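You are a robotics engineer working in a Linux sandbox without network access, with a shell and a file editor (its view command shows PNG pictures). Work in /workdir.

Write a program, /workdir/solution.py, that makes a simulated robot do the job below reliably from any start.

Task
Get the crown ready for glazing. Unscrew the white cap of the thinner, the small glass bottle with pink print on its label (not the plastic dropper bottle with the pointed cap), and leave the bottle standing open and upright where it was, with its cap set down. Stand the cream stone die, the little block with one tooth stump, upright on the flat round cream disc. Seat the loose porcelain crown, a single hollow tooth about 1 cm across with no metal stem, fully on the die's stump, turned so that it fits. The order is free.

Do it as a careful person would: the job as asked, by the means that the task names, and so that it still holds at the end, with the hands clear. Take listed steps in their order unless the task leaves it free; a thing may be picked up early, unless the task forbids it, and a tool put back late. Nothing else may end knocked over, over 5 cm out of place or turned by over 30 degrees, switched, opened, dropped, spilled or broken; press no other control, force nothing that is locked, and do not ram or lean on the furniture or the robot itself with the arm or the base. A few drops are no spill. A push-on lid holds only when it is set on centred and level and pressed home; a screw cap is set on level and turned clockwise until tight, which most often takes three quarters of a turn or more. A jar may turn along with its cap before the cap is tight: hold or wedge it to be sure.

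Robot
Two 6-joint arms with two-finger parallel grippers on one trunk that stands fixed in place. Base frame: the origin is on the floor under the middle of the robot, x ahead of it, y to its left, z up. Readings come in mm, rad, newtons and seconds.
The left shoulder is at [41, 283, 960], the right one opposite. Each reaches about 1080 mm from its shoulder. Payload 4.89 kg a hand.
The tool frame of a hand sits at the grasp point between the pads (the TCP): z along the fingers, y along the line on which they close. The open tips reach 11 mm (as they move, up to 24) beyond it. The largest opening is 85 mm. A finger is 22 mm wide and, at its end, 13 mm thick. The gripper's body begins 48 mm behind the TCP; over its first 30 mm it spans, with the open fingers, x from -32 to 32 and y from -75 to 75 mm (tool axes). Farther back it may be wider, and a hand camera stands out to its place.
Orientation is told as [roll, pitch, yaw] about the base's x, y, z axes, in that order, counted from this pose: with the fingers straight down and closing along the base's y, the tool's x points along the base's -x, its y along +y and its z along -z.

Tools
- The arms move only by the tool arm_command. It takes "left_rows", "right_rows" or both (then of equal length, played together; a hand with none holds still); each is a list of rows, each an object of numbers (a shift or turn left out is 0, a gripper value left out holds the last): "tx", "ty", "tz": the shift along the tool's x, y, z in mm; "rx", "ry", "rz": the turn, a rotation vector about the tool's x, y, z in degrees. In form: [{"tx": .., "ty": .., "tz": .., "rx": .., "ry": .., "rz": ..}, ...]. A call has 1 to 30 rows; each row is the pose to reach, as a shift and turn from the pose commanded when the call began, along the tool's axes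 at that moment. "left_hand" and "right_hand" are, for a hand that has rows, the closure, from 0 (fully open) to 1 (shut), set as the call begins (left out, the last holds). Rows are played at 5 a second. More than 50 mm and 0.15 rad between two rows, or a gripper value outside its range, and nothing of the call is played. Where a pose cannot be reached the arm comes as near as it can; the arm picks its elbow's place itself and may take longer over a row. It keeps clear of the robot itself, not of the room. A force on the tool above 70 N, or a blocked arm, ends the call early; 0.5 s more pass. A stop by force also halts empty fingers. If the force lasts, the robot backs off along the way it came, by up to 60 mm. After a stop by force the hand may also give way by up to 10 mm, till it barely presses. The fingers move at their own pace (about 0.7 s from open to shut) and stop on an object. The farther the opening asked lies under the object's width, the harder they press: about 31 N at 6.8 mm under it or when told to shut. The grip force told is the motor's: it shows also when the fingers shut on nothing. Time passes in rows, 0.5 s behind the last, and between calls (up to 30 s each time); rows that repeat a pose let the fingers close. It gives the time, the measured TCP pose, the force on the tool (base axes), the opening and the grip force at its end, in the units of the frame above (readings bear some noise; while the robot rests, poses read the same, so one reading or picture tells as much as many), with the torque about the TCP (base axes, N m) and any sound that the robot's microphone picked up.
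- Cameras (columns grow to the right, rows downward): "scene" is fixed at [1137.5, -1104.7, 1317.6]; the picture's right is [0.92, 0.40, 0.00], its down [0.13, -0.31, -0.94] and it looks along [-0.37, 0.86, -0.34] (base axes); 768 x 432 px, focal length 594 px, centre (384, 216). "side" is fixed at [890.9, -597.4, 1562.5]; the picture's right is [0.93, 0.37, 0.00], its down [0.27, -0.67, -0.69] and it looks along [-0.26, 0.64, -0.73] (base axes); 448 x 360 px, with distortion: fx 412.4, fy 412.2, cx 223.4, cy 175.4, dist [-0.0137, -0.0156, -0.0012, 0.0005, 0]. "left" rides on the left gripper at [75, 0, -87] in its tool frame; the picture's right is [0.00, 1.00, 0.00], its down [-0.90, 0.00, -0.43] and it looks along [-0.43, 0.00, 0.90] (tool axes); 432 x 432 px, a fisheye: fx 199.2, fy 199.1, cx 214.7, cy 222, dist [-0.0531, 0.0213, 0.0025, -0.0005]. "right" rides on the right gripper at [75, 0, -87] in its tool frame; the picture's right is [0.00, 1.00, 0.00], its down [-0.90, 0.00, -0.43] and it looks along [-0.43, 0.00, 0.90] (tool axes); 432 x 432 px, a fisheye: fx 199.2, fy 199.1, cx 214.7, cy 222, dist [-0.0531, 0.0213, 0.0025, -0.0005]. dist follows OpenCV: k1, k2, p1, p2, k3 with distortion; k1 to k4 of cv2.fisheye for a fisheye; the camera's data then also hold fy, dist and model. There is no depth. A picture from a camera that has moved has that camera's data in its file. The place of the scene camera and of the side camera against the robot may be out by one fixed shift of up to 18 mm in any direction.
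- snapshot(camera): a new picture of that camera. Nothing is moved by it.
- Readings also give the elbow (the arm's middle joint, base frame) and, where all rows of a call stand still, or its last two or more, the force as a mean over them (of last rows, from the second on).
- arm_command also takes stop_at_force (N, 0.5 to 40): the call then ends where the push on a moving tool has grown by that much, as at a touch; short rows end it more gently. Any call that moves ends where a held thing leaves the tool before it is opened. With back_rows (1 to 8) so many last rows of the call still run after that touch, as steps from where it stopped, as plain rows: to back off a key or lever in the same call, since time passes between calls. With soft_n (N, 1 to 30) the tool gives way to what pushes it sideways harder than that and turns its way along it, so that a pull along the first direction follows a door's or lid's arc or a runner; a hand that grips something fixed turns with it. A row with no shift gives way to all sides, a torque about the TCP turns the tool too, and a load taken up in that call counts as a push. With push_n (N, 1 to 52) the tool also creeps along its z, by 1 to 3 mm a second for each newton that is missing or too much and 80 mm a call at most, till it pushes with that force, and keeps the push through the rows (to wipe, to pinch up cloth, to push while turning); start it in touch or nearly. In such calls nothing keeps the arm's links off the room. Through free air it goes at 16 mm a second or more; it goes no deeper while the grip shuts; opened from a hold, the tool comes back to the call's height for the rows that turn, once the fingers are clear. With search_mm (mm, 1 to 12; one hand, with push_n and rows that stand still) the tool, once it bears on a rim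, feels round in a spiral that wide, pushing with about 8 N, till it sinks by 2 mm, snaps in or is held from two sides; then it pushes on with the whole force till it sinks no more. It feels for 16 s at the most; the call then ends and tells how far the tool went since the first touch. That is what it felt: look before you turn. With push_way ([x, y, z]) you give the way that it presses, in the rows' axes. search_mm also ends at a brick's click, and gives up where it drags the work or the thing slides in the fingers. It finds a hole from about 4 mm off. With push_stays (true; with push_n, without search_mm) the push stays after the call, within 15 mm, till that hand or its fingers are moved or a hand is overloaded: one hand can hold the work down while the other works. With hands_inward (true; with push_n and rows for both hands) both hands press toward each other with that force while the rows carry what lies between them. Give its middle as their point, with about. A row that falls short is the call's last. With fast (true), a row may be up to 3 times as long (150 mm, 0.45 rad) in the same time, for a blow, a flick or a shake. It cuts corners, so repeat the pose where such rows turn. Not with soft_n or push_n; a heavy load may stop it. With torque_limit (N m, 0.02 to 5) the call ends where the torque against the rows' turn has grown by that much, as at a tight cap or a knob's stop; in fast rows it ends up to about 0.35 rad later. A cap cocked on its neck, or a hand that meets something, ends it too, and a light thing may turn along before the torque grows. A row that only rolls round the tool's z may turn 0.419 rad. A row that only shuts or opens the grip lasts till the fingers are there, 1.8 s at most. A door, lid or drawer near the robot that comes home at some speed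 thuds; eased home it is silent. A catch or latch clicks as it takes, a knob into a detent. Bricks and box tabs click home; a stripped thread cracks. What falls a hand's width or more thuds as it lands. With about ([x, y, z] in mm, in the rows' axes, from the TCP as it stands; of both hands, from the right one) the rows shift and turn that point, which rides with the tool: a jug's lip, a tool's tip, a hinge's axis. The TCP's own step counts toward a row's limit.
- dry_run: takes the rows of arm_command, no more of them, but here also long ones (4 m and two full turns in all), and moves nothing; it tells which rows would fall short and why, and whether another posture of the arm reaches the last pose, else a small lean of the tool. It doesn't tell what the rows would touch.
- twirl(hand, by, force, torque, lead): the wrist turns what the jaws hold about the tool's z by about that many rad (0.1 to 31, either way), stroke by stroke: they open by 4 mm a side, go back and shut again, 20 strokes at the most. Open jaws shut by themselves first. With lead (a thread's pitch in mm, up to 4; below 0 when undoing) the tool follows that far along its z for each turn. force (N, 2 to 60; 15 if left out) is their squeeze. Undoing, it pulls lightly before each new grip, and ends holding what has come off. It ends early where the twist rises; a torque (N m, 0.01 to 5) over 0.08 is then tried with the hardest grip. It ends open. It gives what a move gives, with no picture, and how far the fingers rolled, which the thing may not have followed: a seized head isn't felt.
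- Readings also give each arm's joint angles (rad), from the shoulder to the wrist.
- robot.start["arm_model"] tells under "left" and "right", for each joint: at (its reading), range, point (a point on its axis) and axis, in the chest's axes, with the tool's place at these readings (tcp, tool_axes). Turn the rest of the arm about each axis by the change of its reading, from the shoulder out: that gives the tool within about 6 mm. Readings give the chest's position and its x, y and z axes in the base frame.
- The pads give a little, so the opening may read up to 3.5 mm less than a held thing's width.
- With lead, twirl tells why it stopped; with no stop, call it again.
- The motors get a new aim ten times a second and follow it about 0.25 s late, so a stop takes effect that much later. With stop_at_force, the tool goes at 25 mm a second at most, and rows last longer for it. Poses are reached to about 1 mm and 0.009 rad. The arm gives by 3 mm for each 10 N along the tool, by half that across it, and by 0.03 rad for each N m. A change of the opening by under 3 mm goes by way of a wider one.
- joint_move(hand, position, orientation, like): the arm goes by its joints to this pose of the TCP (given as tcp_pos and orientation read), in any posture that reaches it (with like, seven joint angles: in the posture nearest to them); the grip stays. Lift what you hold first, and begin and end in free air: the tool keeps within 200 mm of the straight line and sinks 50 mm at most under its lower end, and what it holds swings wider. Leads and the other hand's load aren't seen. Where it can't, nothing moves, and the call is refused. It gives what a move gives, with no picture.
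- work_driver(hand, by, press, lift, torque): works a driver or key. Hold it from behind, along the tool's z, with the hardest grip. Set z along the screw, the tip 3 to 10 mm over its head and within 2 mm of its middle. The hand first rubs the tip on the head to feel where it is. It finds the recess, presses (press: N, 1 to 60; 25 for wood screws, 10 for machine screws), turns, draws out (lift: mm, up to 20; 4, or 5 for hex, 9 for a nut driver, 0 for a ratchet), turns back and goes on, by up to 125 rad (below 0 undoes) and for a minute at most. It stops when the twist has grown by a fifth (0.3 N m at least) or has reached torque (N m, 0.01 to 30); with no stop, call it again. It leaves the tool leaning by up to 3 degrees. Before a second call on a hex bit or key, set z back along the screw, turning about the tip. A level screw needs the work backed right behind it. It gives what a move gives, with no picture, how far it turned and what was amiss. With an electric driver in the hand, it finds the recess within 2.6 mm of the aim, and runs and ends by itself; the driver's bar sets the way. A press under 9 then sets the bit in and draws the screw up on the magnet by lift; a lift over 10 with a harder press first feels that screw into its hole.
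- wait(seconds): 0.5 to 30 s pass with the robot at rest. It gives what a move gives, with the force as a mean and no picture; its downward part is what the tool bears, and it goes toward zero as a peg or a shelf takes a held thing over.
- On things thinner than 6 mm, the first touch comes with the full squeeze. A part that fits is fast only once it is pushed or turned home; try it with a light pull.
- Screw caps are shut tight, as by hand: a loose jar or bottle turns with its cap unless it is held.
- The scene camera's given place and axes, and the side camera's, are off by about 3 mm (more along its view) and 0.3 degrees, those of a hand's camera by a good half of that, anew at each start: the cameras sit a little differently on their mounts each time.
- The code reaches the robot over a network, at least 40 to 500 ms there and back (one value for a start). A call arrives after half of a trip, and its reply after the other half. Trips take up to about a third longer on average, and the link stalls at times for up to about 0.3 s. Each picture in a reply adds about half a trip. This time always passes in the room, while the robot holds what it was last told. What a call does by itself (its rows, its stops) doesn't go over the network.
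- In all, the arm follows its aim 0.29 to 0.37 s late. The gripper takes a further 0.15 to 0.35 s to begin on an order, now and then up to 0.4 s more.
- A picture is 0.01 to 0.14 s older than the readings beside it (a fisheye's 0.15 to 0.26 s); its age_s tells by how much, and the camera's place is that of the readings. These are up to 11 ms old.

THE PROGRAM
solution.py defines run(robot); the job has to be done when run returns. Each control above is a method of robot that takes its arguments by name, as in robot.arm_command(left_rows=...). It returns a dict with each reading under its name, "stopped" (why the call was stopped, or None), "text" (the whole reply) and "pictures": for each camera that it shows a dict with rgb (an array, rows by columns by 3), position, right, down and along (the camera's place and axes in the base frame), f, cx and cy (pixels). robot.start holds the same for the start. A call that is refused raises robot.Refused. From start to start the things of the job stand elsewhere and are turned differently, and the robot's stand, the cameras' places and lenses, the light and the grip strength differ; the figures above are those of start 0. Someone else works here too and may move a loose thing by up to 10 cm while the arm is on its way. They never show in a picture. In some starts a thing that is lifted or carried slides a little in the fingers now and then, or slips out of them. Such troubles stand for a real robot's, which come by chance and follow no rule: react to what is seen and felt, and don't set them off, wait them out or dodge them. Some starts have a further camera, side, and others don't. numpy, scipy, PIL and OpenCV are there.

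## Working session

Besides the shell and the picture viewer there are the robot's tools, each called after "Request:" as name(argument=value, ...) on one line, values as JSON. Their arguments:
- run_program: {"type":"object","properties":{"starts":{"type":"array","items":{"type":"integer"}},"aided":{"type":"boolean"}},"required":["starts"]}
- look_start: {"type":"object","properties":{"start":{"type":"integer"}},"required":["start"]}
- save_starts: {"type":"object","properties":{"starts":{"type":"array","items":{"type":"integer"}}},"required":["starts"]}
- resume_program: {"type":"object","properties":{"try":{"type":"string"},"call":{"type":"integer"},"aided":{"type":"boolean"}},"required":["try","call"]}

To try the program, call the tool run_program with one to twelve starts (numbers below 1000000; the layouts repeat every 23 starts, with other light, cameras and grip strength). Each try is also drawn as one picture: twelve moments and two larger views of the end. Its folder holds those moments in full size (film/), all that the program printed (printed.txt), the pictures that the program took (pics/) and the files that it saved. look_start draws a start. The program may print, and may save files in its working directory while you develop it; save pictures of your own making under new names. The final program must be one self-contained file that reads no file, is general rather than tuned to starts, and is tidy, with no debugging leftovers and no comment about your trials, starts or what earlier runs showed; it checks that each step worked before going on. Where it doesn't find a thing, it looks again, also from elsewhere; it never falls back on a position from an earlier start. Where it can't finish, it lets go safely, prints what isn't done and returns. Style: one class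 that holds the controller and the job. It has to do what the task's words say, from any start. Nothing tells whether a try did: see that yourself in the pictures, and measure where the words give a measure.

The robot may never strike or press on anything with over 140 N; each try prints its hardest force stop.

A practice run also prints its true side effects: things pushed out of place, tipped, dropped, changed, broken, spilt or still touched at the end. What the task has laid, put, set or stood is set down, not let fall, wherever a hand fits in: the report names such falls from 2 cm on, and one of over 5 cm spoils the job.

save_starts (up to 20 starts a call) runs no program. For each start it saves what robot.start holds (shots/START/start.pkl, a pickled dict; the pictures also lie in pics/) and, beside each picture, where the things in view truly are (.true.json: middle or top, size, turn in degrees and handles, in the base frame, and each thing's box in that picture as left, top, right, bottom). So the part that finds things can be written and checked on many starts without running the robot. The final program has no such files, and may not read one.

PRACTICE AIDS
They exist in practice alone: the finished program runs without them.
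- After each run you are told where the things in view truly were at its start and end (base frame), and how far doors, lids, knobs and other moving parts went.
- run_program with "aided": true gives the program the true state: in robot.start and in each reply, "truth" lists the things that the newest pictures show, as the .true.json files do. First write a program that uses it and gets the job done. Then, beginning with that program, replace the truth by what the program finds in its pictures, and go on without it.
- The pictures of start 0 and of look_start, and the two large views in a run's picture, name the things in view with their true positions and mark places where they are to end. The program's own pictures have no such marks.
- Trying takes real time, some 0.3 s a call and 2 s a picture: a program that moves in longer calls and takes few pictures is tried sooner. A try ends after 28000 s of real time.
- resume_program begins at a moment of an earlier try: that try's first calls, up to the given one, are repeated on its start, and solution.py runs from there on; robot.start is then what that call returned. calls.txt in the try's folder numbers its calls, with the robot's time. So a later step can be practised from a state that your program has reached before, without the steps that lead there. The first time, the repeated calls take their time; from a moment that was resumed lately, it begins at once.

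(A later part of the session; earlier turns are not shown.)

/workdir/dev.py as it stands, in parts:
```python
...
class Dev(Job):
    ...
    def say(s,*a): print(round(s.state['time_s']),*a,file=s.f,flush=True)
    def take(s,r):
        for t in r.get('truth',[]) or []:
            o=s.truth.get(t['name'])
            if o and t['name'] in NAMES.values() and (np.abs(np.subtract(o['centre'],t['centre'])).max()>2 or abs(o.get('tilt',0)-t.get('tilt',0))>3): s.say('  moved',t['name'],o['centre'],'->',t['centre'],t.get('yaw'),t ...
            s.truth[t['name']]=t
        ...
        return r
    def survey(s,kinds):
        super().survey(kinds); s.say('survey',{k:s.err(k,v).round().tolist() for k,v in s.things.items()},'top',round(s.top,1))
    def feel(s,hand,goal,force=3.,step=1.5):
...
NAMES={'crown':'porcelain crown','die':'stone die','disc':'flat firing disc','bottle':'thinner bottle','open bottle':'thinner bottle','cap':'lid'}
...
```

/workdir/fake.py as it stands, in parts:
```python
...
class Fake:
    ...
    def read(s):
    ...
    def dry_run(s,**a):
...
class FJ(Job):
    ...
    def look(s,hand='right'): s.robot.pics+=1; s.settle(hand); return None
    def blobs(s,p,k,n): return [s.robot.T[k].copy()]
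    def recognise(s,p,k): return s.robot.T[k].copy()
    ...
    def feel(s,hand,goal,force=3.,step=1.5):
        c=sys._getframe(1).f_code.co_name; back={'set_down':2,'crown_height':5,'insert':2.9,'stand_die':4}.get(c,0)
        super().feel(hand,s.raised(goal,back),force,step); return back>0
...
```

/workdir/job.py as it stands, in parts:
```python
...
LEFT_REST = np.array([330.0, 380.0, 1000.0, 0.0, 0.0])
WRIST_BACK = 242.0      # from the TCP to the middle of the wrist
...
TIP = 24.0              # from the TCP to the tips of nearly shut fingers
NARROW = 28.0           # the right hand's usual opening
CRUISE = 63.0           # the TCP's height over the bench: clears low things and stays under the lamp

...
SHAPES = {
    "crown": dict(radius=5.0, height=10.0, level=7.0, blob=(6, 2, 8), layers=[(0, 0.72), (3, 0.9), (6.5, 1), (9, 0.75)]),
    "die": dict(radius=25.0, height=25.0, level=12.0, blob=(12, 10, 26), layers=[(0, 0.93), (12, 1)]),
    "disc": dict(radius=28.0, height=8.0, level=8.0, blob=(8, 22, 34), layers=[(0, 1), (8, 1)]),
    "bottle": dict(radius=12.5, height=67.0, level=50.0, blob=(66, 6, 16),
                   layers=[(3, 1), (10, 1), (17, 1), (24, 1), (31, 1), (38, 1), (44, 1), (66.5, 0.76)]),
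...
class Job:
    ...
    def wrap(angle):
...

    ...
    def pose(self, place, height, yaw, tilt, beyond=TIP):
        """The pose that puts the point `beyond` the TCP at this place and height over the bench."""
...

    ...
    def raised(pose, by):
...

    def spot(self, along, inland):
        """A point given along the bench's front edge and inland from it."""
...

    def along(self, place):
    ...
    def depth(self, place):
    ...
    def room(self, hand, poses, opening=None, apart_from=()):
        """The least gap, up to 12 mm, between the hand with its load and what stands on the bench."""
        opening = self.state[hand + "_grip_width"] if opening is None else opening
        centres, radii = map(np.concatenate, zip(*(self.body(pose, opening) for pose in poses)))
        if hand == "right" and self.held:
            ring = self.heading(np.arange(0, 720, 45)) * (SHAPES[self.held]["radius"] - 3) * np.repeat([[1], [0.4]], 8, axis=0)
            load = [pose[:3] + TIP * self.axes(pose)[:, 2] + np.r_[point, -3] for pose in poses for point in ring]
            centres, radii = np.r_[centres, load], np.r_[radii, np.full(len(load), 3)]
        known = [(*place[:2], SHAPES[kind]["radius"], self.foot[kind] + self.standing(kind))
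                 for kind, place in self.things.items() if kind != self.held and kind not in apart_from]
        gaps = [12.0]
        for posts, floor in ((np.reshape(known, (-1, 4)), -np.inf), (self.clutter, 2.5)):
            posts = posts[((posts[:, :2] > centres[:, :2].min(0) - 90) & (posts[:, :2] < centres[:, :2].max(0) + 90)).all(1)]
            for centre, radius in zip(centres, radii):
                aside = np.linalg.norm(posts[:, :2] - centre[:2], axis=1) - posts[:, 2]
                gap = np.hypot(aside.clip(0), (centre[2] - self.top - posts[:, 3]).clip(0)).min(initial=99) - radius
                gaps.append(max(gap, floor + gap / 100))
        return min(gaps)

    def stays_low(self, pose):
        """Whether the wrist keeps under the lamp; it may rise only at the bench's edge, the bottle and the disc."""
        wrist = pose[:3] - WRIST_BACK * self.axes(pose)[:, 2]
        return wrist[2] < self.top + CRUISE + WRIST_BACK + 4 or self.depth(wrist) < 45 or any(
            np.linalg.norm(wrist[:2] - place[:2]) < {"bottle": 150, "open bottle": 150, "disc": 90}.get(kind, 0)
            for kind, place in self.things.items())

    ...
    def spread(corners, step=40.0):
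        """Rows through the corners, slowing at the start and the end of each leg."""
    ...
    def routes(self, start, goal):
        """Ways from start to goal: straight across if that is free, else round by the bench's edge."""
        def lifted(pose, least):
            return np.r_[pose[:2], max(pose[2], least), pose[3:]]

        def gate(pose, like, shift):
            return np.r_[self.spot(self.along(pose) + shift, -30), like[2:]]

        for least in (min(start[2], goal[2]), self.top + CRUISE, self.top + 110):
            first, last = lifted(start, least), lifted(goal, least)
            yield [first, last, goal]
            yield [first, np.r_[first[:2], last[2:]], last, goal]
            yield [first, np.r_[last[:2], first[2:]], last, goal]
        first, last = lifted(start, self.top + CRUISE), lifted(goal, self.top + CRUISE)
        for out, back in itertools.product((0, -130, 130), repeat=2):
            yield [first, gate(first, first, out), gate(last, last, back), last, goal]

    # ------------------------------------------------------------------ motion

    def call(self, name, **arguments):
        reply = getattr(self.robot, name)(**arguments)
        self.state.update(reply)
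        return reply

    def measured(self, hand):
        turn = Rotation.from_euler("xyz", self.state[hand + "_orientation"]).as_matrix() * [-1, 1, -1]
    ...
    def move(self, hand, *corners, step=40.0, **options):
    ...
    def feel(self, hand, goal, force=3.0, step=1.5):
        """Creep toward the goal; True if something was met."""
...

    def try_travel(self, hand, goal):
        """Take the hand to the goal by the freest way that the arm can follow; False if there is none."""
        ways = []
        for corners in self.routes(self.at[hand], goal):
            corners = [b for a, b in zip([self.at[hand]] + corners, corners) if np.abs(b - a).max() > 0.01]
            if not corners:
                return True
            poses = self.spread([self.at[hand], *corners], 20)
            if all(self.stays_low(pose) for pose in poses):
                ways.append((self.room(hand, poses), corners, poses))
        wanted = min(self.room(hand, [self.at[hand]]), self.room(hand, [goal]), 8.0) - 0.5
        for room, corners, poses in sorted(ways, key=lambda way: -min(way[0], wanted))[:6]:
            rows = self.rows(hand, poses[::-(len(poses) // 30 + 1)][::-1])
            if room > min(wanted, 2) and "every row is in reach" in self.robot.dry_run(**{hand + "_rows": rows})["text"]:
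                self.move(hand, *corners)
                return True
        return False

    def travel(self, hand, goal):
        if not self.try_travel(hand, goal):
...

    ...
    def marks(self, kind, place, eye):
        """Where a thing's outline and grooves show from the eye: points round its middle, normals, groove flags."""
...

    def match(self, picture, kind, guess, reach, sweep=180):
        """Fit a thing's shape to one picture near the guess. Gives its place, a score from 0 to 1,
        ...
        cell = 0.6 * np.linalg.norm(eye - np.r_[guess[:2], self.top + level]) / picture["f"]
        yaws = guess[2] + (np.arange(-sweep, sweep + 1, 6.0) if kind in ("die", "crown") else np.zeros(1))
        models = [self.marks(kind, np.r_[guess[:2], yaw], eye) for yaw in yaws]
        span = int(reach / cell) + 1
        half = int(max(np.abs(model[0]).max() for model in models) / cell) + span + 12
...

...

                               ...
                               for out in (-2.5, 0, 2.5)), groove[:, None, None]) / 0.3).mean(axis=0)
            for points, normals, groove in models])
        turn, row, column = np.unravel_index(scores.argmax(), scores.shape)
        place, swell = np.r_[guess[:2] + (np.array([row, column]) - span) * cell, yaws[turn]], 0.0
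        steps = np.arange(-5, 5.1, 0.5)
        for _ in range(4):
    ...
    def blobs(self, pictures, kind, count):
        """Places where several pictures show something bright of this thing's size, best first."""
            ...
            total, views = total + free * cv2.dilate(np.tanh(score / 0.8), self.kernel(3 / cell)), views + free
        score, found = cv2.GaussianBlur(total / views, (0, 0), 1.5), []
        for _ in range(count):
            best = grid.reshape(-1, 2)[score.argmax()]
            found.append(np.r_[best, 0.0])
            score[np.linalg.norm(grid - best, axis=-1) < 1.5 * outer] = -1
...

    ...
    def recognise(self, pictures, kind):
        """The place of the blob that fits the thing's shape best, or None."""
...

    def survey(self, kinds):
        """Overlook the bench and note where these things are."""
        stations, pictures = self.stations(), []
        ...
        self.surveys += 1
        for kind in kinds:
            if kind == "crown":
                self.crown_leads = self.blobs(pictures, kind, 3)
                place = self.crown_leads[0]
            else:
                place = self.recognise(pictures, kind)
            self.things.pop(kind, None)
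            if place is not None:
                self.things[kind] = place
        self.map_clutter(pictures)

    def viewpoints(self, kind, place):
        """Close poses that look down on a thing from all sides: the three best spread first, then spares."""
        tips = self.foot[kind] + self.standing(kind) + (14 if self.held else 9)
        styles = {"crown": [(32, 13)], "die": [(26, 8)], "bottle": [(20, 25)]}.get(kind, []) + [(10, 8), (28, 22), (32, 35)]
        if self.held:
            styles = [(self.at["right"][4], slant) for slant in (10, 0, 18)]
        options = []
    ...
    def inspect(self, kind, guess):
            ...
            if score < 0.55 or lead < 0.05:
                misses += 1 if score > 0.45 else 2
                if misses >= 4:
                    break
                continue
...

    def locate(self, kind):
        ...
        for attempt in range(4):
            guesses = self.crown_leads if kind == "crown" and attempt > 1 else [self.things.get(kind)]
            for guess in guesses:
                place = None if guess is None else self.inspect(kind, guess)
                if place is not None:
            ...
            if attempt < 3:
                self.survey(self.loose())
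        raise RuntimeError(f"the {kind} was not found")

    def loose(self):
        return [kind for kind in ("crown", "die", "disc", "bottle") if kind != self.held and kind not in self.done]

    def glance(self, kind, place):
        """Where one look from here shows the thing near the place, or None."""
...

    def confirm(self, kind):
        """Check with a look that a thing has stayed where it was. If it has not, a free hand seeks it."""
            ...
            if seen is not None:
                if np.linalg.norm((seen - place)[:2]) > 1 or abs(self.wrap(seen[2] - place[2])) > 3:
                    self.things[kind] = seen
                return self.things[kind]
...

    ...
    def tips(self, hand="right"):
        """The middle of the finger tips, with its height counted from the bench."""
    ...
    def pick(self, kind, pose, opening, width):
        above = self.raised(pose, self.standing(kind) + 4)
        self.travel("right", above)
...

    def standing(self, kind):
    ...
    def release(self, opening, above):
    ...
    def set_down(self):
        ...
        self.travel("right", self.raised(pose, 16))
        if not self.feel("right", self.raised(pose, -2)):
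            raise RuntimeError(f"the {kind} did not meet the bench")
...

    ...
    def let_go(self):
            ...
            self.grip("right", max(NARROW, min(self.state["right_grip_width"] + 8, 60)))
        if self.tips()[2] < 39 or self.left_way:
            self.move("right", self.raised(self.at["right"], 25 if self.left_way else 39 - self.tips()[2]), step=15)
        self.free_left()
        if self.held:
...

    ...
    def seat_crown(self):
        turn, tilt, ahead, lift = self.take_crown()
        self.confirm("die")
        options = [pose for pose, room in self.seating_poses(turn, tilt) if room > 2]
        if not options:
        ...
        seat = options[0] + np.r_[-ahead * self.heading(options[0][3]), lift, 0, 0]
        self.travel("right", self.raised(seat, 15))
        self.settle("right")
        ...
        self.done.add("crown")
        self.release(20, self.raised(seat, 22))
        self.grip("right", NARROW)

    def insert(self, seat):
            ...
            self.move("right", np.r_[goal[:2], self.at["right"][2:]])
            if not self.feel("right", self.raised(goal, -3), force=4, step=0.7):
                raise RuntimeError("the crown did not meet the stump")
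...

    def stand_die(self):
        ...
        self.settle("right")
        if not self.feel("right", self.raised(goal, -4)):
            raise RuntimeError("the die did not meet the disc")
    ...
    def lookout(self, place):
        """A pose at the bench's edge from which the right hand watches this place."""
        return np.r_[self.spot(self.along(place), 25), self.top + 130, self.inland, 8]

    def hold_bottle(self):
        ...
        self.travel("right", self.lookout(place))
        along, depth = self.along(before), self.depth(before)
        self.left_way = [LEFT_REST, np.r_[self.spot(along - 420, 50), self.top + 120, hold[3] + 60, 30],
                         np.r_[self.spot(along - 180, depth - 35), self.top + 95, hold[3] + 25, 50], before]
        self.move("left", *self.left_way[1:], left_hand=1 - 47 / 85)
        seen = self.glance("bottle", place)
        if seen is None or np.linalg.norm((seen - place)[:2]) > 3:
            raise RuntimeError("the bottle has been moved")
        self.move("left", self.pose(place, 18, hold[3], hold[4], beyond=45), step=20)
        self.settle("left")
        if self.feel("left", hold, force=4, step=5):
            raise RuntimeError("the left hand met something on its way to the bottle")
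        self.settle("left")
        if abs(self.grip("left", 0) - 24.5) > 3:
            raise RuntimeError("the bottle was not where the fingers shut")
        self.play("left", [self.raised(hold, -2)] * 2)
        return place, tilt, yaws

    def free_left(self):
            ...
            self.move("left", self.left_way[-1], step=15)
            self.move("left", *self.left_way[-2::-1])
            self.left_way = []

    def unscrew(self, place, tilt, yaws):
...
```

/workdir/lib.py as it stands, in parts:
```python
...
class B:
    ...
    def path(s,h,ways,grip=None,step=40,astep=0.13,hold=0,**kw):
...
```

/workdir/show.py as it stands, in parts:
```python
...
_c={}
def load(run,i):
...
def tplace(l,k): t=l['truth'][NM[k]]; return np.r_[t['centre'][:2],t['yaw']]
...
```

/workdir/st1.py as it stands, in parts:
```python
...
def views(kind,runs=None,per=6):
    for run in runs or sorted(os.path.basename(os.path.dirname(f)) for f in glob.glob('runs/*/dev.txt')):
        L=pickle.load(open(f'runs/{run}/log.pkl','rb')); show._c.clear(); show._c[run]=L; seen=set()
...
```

View /workdir/v/a.png

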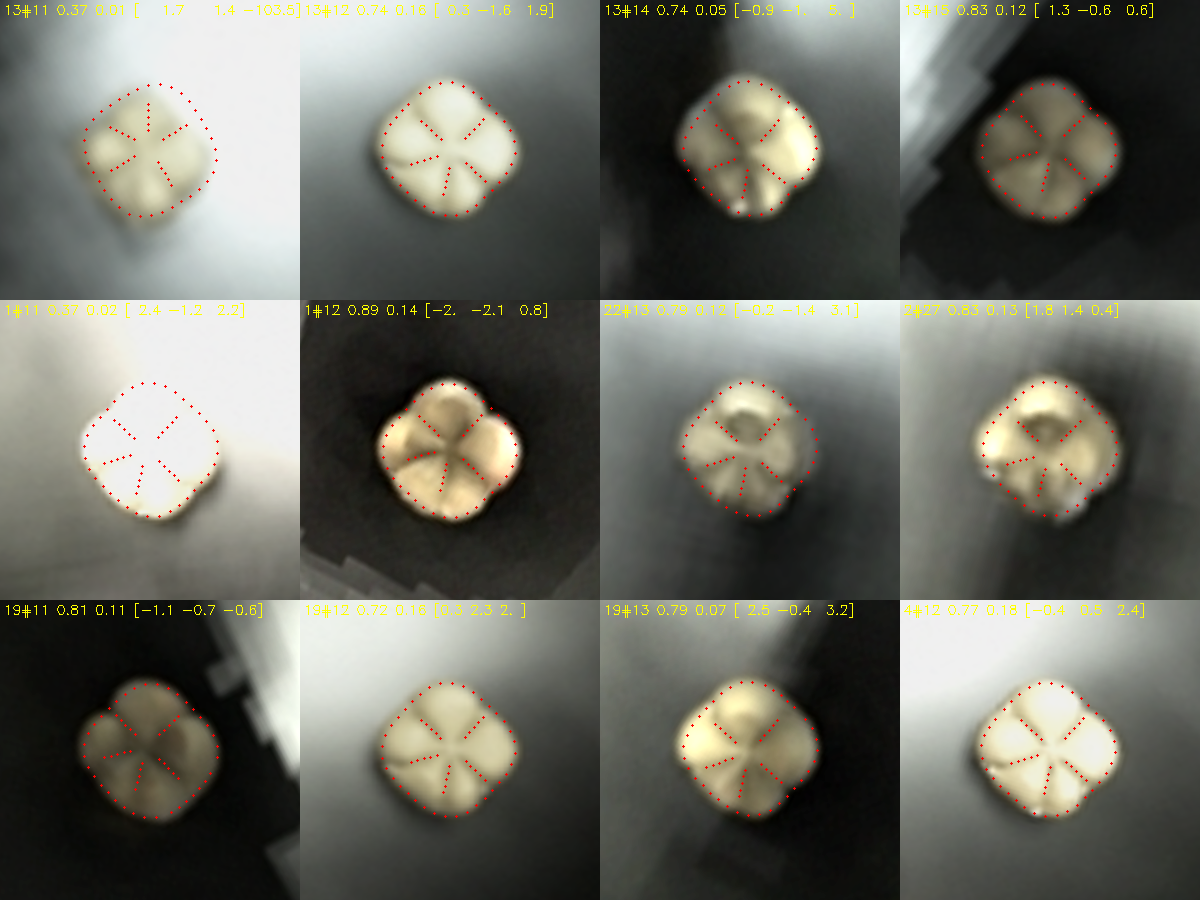

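```bash
cd /workdir && python - <<'EOF'
import re
s=open('job.py').read()
def rep(a,b,n=1):
    global s
    assert s.count(a)>=1,a
    s=s.replace(a,b)
def block(a,b,new):
    global s
    i=s.index(a); j=s.index(b,i) if b else len(s); s=s[:i]+new+s[j:]
rep("CRUISE = 63.0           # the TCP's height over the bench: clears low things and stays under the lamp",
    "CRUISE = 54.0           # the TCP's height over the bench: clears low things and stays under the lamp")
rep("np.r_[point, -3] for pose","np.r_[point, 0] for pose")
rep("self.top + CRUISE + WRIST_BACK + 4 or","self.top + CRUISE + WRIST_BACK + 2 or")
block("        for least in (min(start[2]","    # ------------------------------------------------------------------ motion",'''        for least in (min(start[2], goal[2]), self.top + CRUISE, self.top + 110):
            first, last = lifted(start, least), lifted(goal, least)
            yield [first, last, goal]
            yield [first, np.r_[first[:2], last[2:]], last, goal]
            yield [first, np.r_[last[:2], first[2:]], last, goal]
            for out, back in itertools.product((0, -130, 130), repeat=2):
                yield [first, gate(first, first, out), gate(last, last, back), last, goal]

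''')
block("    def try_travel(self","    def travel(self",'''    def can_follow(self, hand, poses):
        rows = self.rows(hand, poses[::-(len(poses) // 30 + 1)][::-1])
        return "every row is in reach" in self.robot.dry_run(**{hand + "_rows": rows})["text"]

    def try_travel(self, hand, goal):
        """Take the hand to the goal by the first free way that the arm can follow; False if there is none."""
        wanted = min(self.room(hand, [self.at[hand]]), self.room(hand, [goal]), 7.0) - 0.5
        tight = []
        for corners in self.routes(self.at[hand], goal):
            corners = [b for a, b in zip([self.at[hand]] + corners, corners) if np.abs(b - a).max() > 0.01]
            if not corners:
                return True
            poses = self.spread([self.at[hand], *corners], 20)
            room = self.room(hand, poses) if all(self.stays_low(pose) for pose in poses) else -np.inf
            if room < wanted:
                tight.append((room, corners, poses))
            elif self.can_follow(hand, poses):
                self.move(hand, *corners)
                return True
        for room, corners, poses in sorted(tight, key=lambda way: -way[0]):
            if room > 2 and self.can_follow(hand, poses):
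                self.move(hand, *corners)
                return True
        return False

''')
rep("""        models = [self.marks(kind, np.r_[guess[:2], yaw], eye) for yaw in yaws]
""","""        models = [(points * scale, normals, groove)
                  for points, normals, groove in (self.marks(kind, np.r_[guess[:2], yaw], eye) for yaw in yaws)
                  for scale in (0.955, 1, 1.045)]
""")
rep("""            for points, normals, groove in models])
        turn, row, column = np.unravel_index(scores.argmax(), scores.shape)
        place, swell = np.r_[guess[:2] + (np.array([row, column]) - span) * cell, yaws[turn]], 0.0
""","""            for points, normals, groove in models]).reshape(len(yaws), 3, 2 * span + 1, -1)
        turn, size, row, column = np.unravel_index(scores.argmax(), scores.shape)
        place = np.r_[guess[:2] + (np.array([row, column]) - span) * cell, yaws[turn]]
        swell = 0.035 * (size - 1) * SHAPES[kind]["radius"]
""")
rep("def match(self, picture, kind, guess, reach, sweep=180):","def match(self, picture, kind, guess, reach):")
rep("np.arange(-sweep, sweep + 1, 6.0)","np.arange(0, 360, 6.0)")
rep("""        score, found = cv2.GaussianBlur(total / views, (0, 0), 1.5), []
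""","""        score, found = cv2.GaussianBlur(total / views, (0, 0), 1.5), []
        for other, place in self.things.items():
            score[np.linalg.norm(grid - place[:2], axis=-1) < SHAPES[other]["radius"] + 3] = -1
""")
rep("""        for kind in kinds:
            if kind == "crown":
                self.crown_leads = self.blobs(pictures, kind, 3)
                place = self.crown_leads[0]
            else:
                place = self.recognise(pictures, kind)
            self.things.pop(kind, None)
            if place is not None:
""","""        kinds = [kind for kind in ("die", "disc", "bottle", "crown") if kind not in self.done]
        self.things = {kind: place for kind, place in self.things.items() if kind not in kinds}
        for kind in kinds:
            if kind == "crown":
                place, *self.crown_leads = self.blobs(pictures, kind, 3)
            else:
                place = self.recognise(pictures, kind)
            if place is not None:
""")
rep('''    def survey(self, kinds):
        """Overlook the bench and note where these things are."""''','''    def survey(self):
        """Overlook the bench and note where the things are that have yet to be handled."""''')
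rep("self.survey(self.loose())","self.survey()")
block("    def loose(self","    def glance(self","")
rep('''            guesses = self.crown_leads if kind == "crown" and attempt > 1 else [self.things.get(kind)]
            for guess in guesses:
''','''            for guess in [self.things.get(kind)] + (self.crown_leads if kind == "crown" and attempt else []):
''')
rep("""                misses += 1 if score > 0.45 else 2
                if misses >= 4:
""","""                misses += 1 if score > 0.55 else 2
                if misses >= 4 + len(sightings):
""")
rep("""        tips = self.foot[kind] + self.standing(kind) + (14 if self.held else 9)
""","""        tips = 22 if self.held else self.foot[kind] + self.standing(kind) + 9
""")
rep("for slant in (10, 0, 18)]","for slant in (8, 0, 16)]")
rep("""                if np.linalg.norm((seen - place)[:2]) > 1 or abs(self.wrap(seen[2] - place[2])) > 3:
""","""                if np.linalg.norm((seen - place)[:2]) > within or abs(self.wrap(seen[2] - place[2])) > within:
""")
rep("def confirm(self, kind):","def confirm(self, kind, within=0.0):")
rep('''        self.confirm("die")
        options = [pose for pose, room''','''        self.confirm("die", within=4)
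        options = [pose for pose, room''')
rep('''self.travel("right", self.raised(seat, 15))''','''self.travel("right", self.raised(seat, 11))''')
rep("self.release(20, self.raised(seat, 22))","self.release(20, self.raised(seat, 12))")
rep("self.raised(goal, -3), force=4, step=0.7","self.raised(goal, -5), force=4, step=0.7")
rep("above = self.raised(pose, self.standing(kind) + 4)","above = self.raised(pose, self.standing(kind) + (4 if kind == \"crown\" else 0.5))")
rep('''self.feel("right", self.raised(pose, -2)):''','''self.feel("right", self.raised(pose, -7)):''')
rep('''self.feel("right", self.raised(goal, -4)):''','''self.feel("right", self.raised(goal, -7)):''')
rep('''        if self.tips()[2] < 39 or self.left_way:
            self.move("right", self.raised(self.at["right"], 25 if self.left_way else 39 - self.tips()[2]), step=15)
''','''        if self.tips()[2] < CRUISE - TIP or self.left_way:
            self.move("right", self.raised(self.at["right"], 25 if self.left_way else CRUISE - TIP - self.tips()[2]), step=15)
''')
rep("return np.r_[self.spot(self.along(place), 25), self.top + 130, self.inland, 8]","return np.r_[self.spot(self.along(place) - 30, 35), self.top + 130, self.inland + 90, 0]")
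block("        along, depth = self.along(before)","        self.move(\"left\", self.pose(place, 18, hold[3], hold[4], beyond=45)",'''        along, depth = self.along(before), self.depth(before)
        for back, inland in ((340, 40), (300, 70), (400, 70), (260, 20)):
            way = [LEFT_REST, np.r_[self.spot(along - back, inland), self.top + 120, self.inland - 80, 30],
                   np.r_[self.spot(along - 180, depth - 35), self.top + 95, self.inland - 110, 50], before]
            if self.room("left", self.spread(way, 20), 47) > 2 and self.can_follow("left", self.spread(way)):
                break
        else:
            raise RuntimeError("there is no free way for the left hand")
        self.left_way = way[:1]
        for corner in way[1:]:
            self.move("left", corner, left_hand=1 - 47 / 85)
            self.left_way.append(corner)
        seen = self.glance("bottle", place)
        if seen is None or np.linalg.norm((seen - place)[:2]) > 8:
            raise RuntimeError("the bottle is no longer where it was")
''')
rep('''            self.move("left", *self.left_way[-2::-1])
            self.left_way = []
''','''            self.move("left", *self.left_way[::-1])
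            self.left_way = []
''')
open('job.py','w').write(s)
d=open('dev.py').read().replace("def survey(s,kinds):\n        super().survey(kinds)","def survey(s):\n        super().survey()")
d=d.replace("if o and t['name'] in NAMES.values() and","if o and 'lamp' in t['name'] and o!=t and {k:v for k,v in o.items() if k!='box'}!={k:v for k,v in t.items() if k!='box'}: s.say('  LAMP',t['name'],t['centre'])\n            if o and t['name'] in NAMES.values() and not (t['name']=='lid' and s.left_way) and")
open('dev.py','w').write(d)
f=open('fake.py').read().replace("'set_down':2","'set_down':7").replace("'stand_die':4","'stand_die':7").replace("'insert':2.9","'insert':4.9").replace("def blobs(s,p,k,n): return [s.robot.T[k].copy()]","def blobs(s,p,k,n): return [s.robot.T[k].copy()]*n")
open('fake.py','w').write(f)
EOF
sed -i "s#glob.glob('runs/\*/dev.txt'))#glob.glob('runs/*/dev.txt') if os.path.exists(f[:-7]+'log.pkl'))#" st1.py
python st1.py die > f1.out & python st1.py bottle > f2.out; wait; cat f1.out f2.out
cat > sv1.py <<'EOF'
from show import *
import glob,os,show,time
for run in sys.argv[1:] or sorted(os.path.basename(os.path.dirname(f)) for f in glob.glob('runs/*/dev.txt') if os.path.exists(f[:-7]+'log.pkl')):
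    show._c.clear(); pics=[load(run,i)[2] for i in range(8)]; j,l,p=load(run,7); s=run; t0=time.time()
    for k in('die','disc','bottle'):
        r=j.recognise(pics,k)
        if r is not None: j.things[k]=r
        s+=f' {k} {None if r is None else (r-tplace(l,k))[:2].round()}'
    print(s,[(b-tplace(l,'crown'))[:2].round().tolist() for b in j.blobs(pics,'crown',3)],round(time.time()-t0,1))
EOF
python sv1.py
```

```text
start0: #8 0.83 0.37 -1 | #9 0.83 0.35 -0 | #10 0.78 0.22 -0 | #11 0.80 0.28 -0 | 
start1: #8 0.63 0.26 -0 | #9 0.88 0.31 -0 | #10 0.58 0.23 -0 | 
start12: #8 0.62 0.23 0 | #9 0.71 0.21 1 | #10 0.72 0.17 1 | #14 0.46 0.11 1 | #15 0.67 0.24 1 | #17 0.71 0.14 1 | 
start13: #8 0.82 0.37 -0 | #9 0.89 0.37 -0 | #10 0.89 0.33 -0 | #16 0.98 0.36 -0 | 
start19: #8 0.82 0.34 1 | #9 0.84 0.37 0 | #10 0.78 0.32 0 | #14 0.87 0.31 1 | 
start2: #8 0.59 0.21 1 | #9 0.57 0.02 6 | #20 0.64 0.21 -0 | #21 0.63 0.20 -0 | #22 0.83 0.14 0 | #23 0.83 0.23 1 | 
start22: #8 0.79 0.25 -0 | #9 0.68 0.21 -0 | #10 0.72 0.31 -0 | #33 0.65 0.28 -0 | 
start4: #8 0.83 0.34 0 | #9 0.85 0.30 0 | #10 0.86 0.20 0 | #14 0.79 0.15 1 | #16 0.85 0.34 -0 | 
median [0.79 0.25 0.05]

start0: #40 0.53 [ 1. -2.] | #41 0.84 [-1. -1.] | #42 0.80 [-1.  1.] | #43 0.95 [-1. -0.] | #44 0.86 [9. 7.] | 
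start1: #39 0.46 [ 1. -4.] | #40 0.85 [-3.  1.] | #41 0.81 [2. 2.] | #42 0.92 [-1.  3.] | #43 0.92 [-2. -1.] | 
start12: #19 0.51 [2. 0.] | #20 0.90 [-1. -0.] | #21 0.68 [-0.  3.] | #22 0.93 [-2.  1.] | #23 0.89 [ 0. -2.] | 
start13: #20 0.68 [-0.  0.] | #21 0.85 [ 0. -2.] | #22 0.42 [ 3. -1.] | #23 0.88 [-1. -1.] | #24 0.79 [-0. -3.] | 
start19: #18 0.52 [-1. -2.] | #19 0.77 [-2.  2.] | #20 0.95 [2. 1.] | #21 0.54 [-2. -1.] | #22 0.91 [-4. -1.] | 
start2: #89 0.76 [-2.  2.] | #90 0.77 [-2.  1.] | #91 0.60 [-2.  0.] | #92 0.93 [-0.  2.] | 
start22: #35 0.89 [-1.  0.] | #36 0.93 [ 1. -0.] | #37 0.67 [0. 0.] | #38 0.95 [-1. -2.] | 
start4: #18 0.93 [ 1. -0.] | #19 0.88 [-0.  1.] | #20 0.57 [-1. -1.] | #21 0.50 [ 0. -2.] | #22 0.90 [1. 1.] | #23 0.88 [ 1. -1.] | 
median [ 0.85  0.85 18.2 ]
016_start0 die [-3. -0.] disc [4. 3.] bottle [2. 4.] [[-310.0, 76.0], [-49.0, -189.0], [366.0, -577.0]] 5.9
016_start1 die [-1.  1.] disc [-2.  1.] bottle [0. 0.] [[2.0, 1.0], [-63.0, 201.0], [-22.0, -215.0]] 5.6
016_start12 die [0. 2.] disc [-2. -0.] bottle [-0.  2.] [[-1.0, 1.0], [365.0, -571.0], [482.0, -231.0]] 5.9
016_start13 die [-2. -1.] disc [1. 1.] bottle [0. 1.] [[-1.0, 1.0], [-65.0, 198.0], [-390.0, 180.0]] 5.6
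016_start19 die [1. 4.] disc [0. 3.] bottle [-1. -0.] [[1.0, 1.0], [336.0, -549.0], [-296.0, 70.0]] 5.7
016_start2 die [1. 4.] disc [ 1. -2.] bottle [1. 2.] [[0.0, 4.0], [-300.0, 72.0], [-306.0, 83.0]] 5.8
016_start22 die [-1. -1.] disc [-1.  1.] bottle [-2. -1.] [[-0.0, -1.0], [319.0, -539.0], [165.0, -397.0]] 6.1
016_start4 die [0. 2.] disc [-0. -1.] bottle [0. 1.] [[-1.0, 1.0], [-62.0, 199.0], [179.0, -413.0]] 5.6
```

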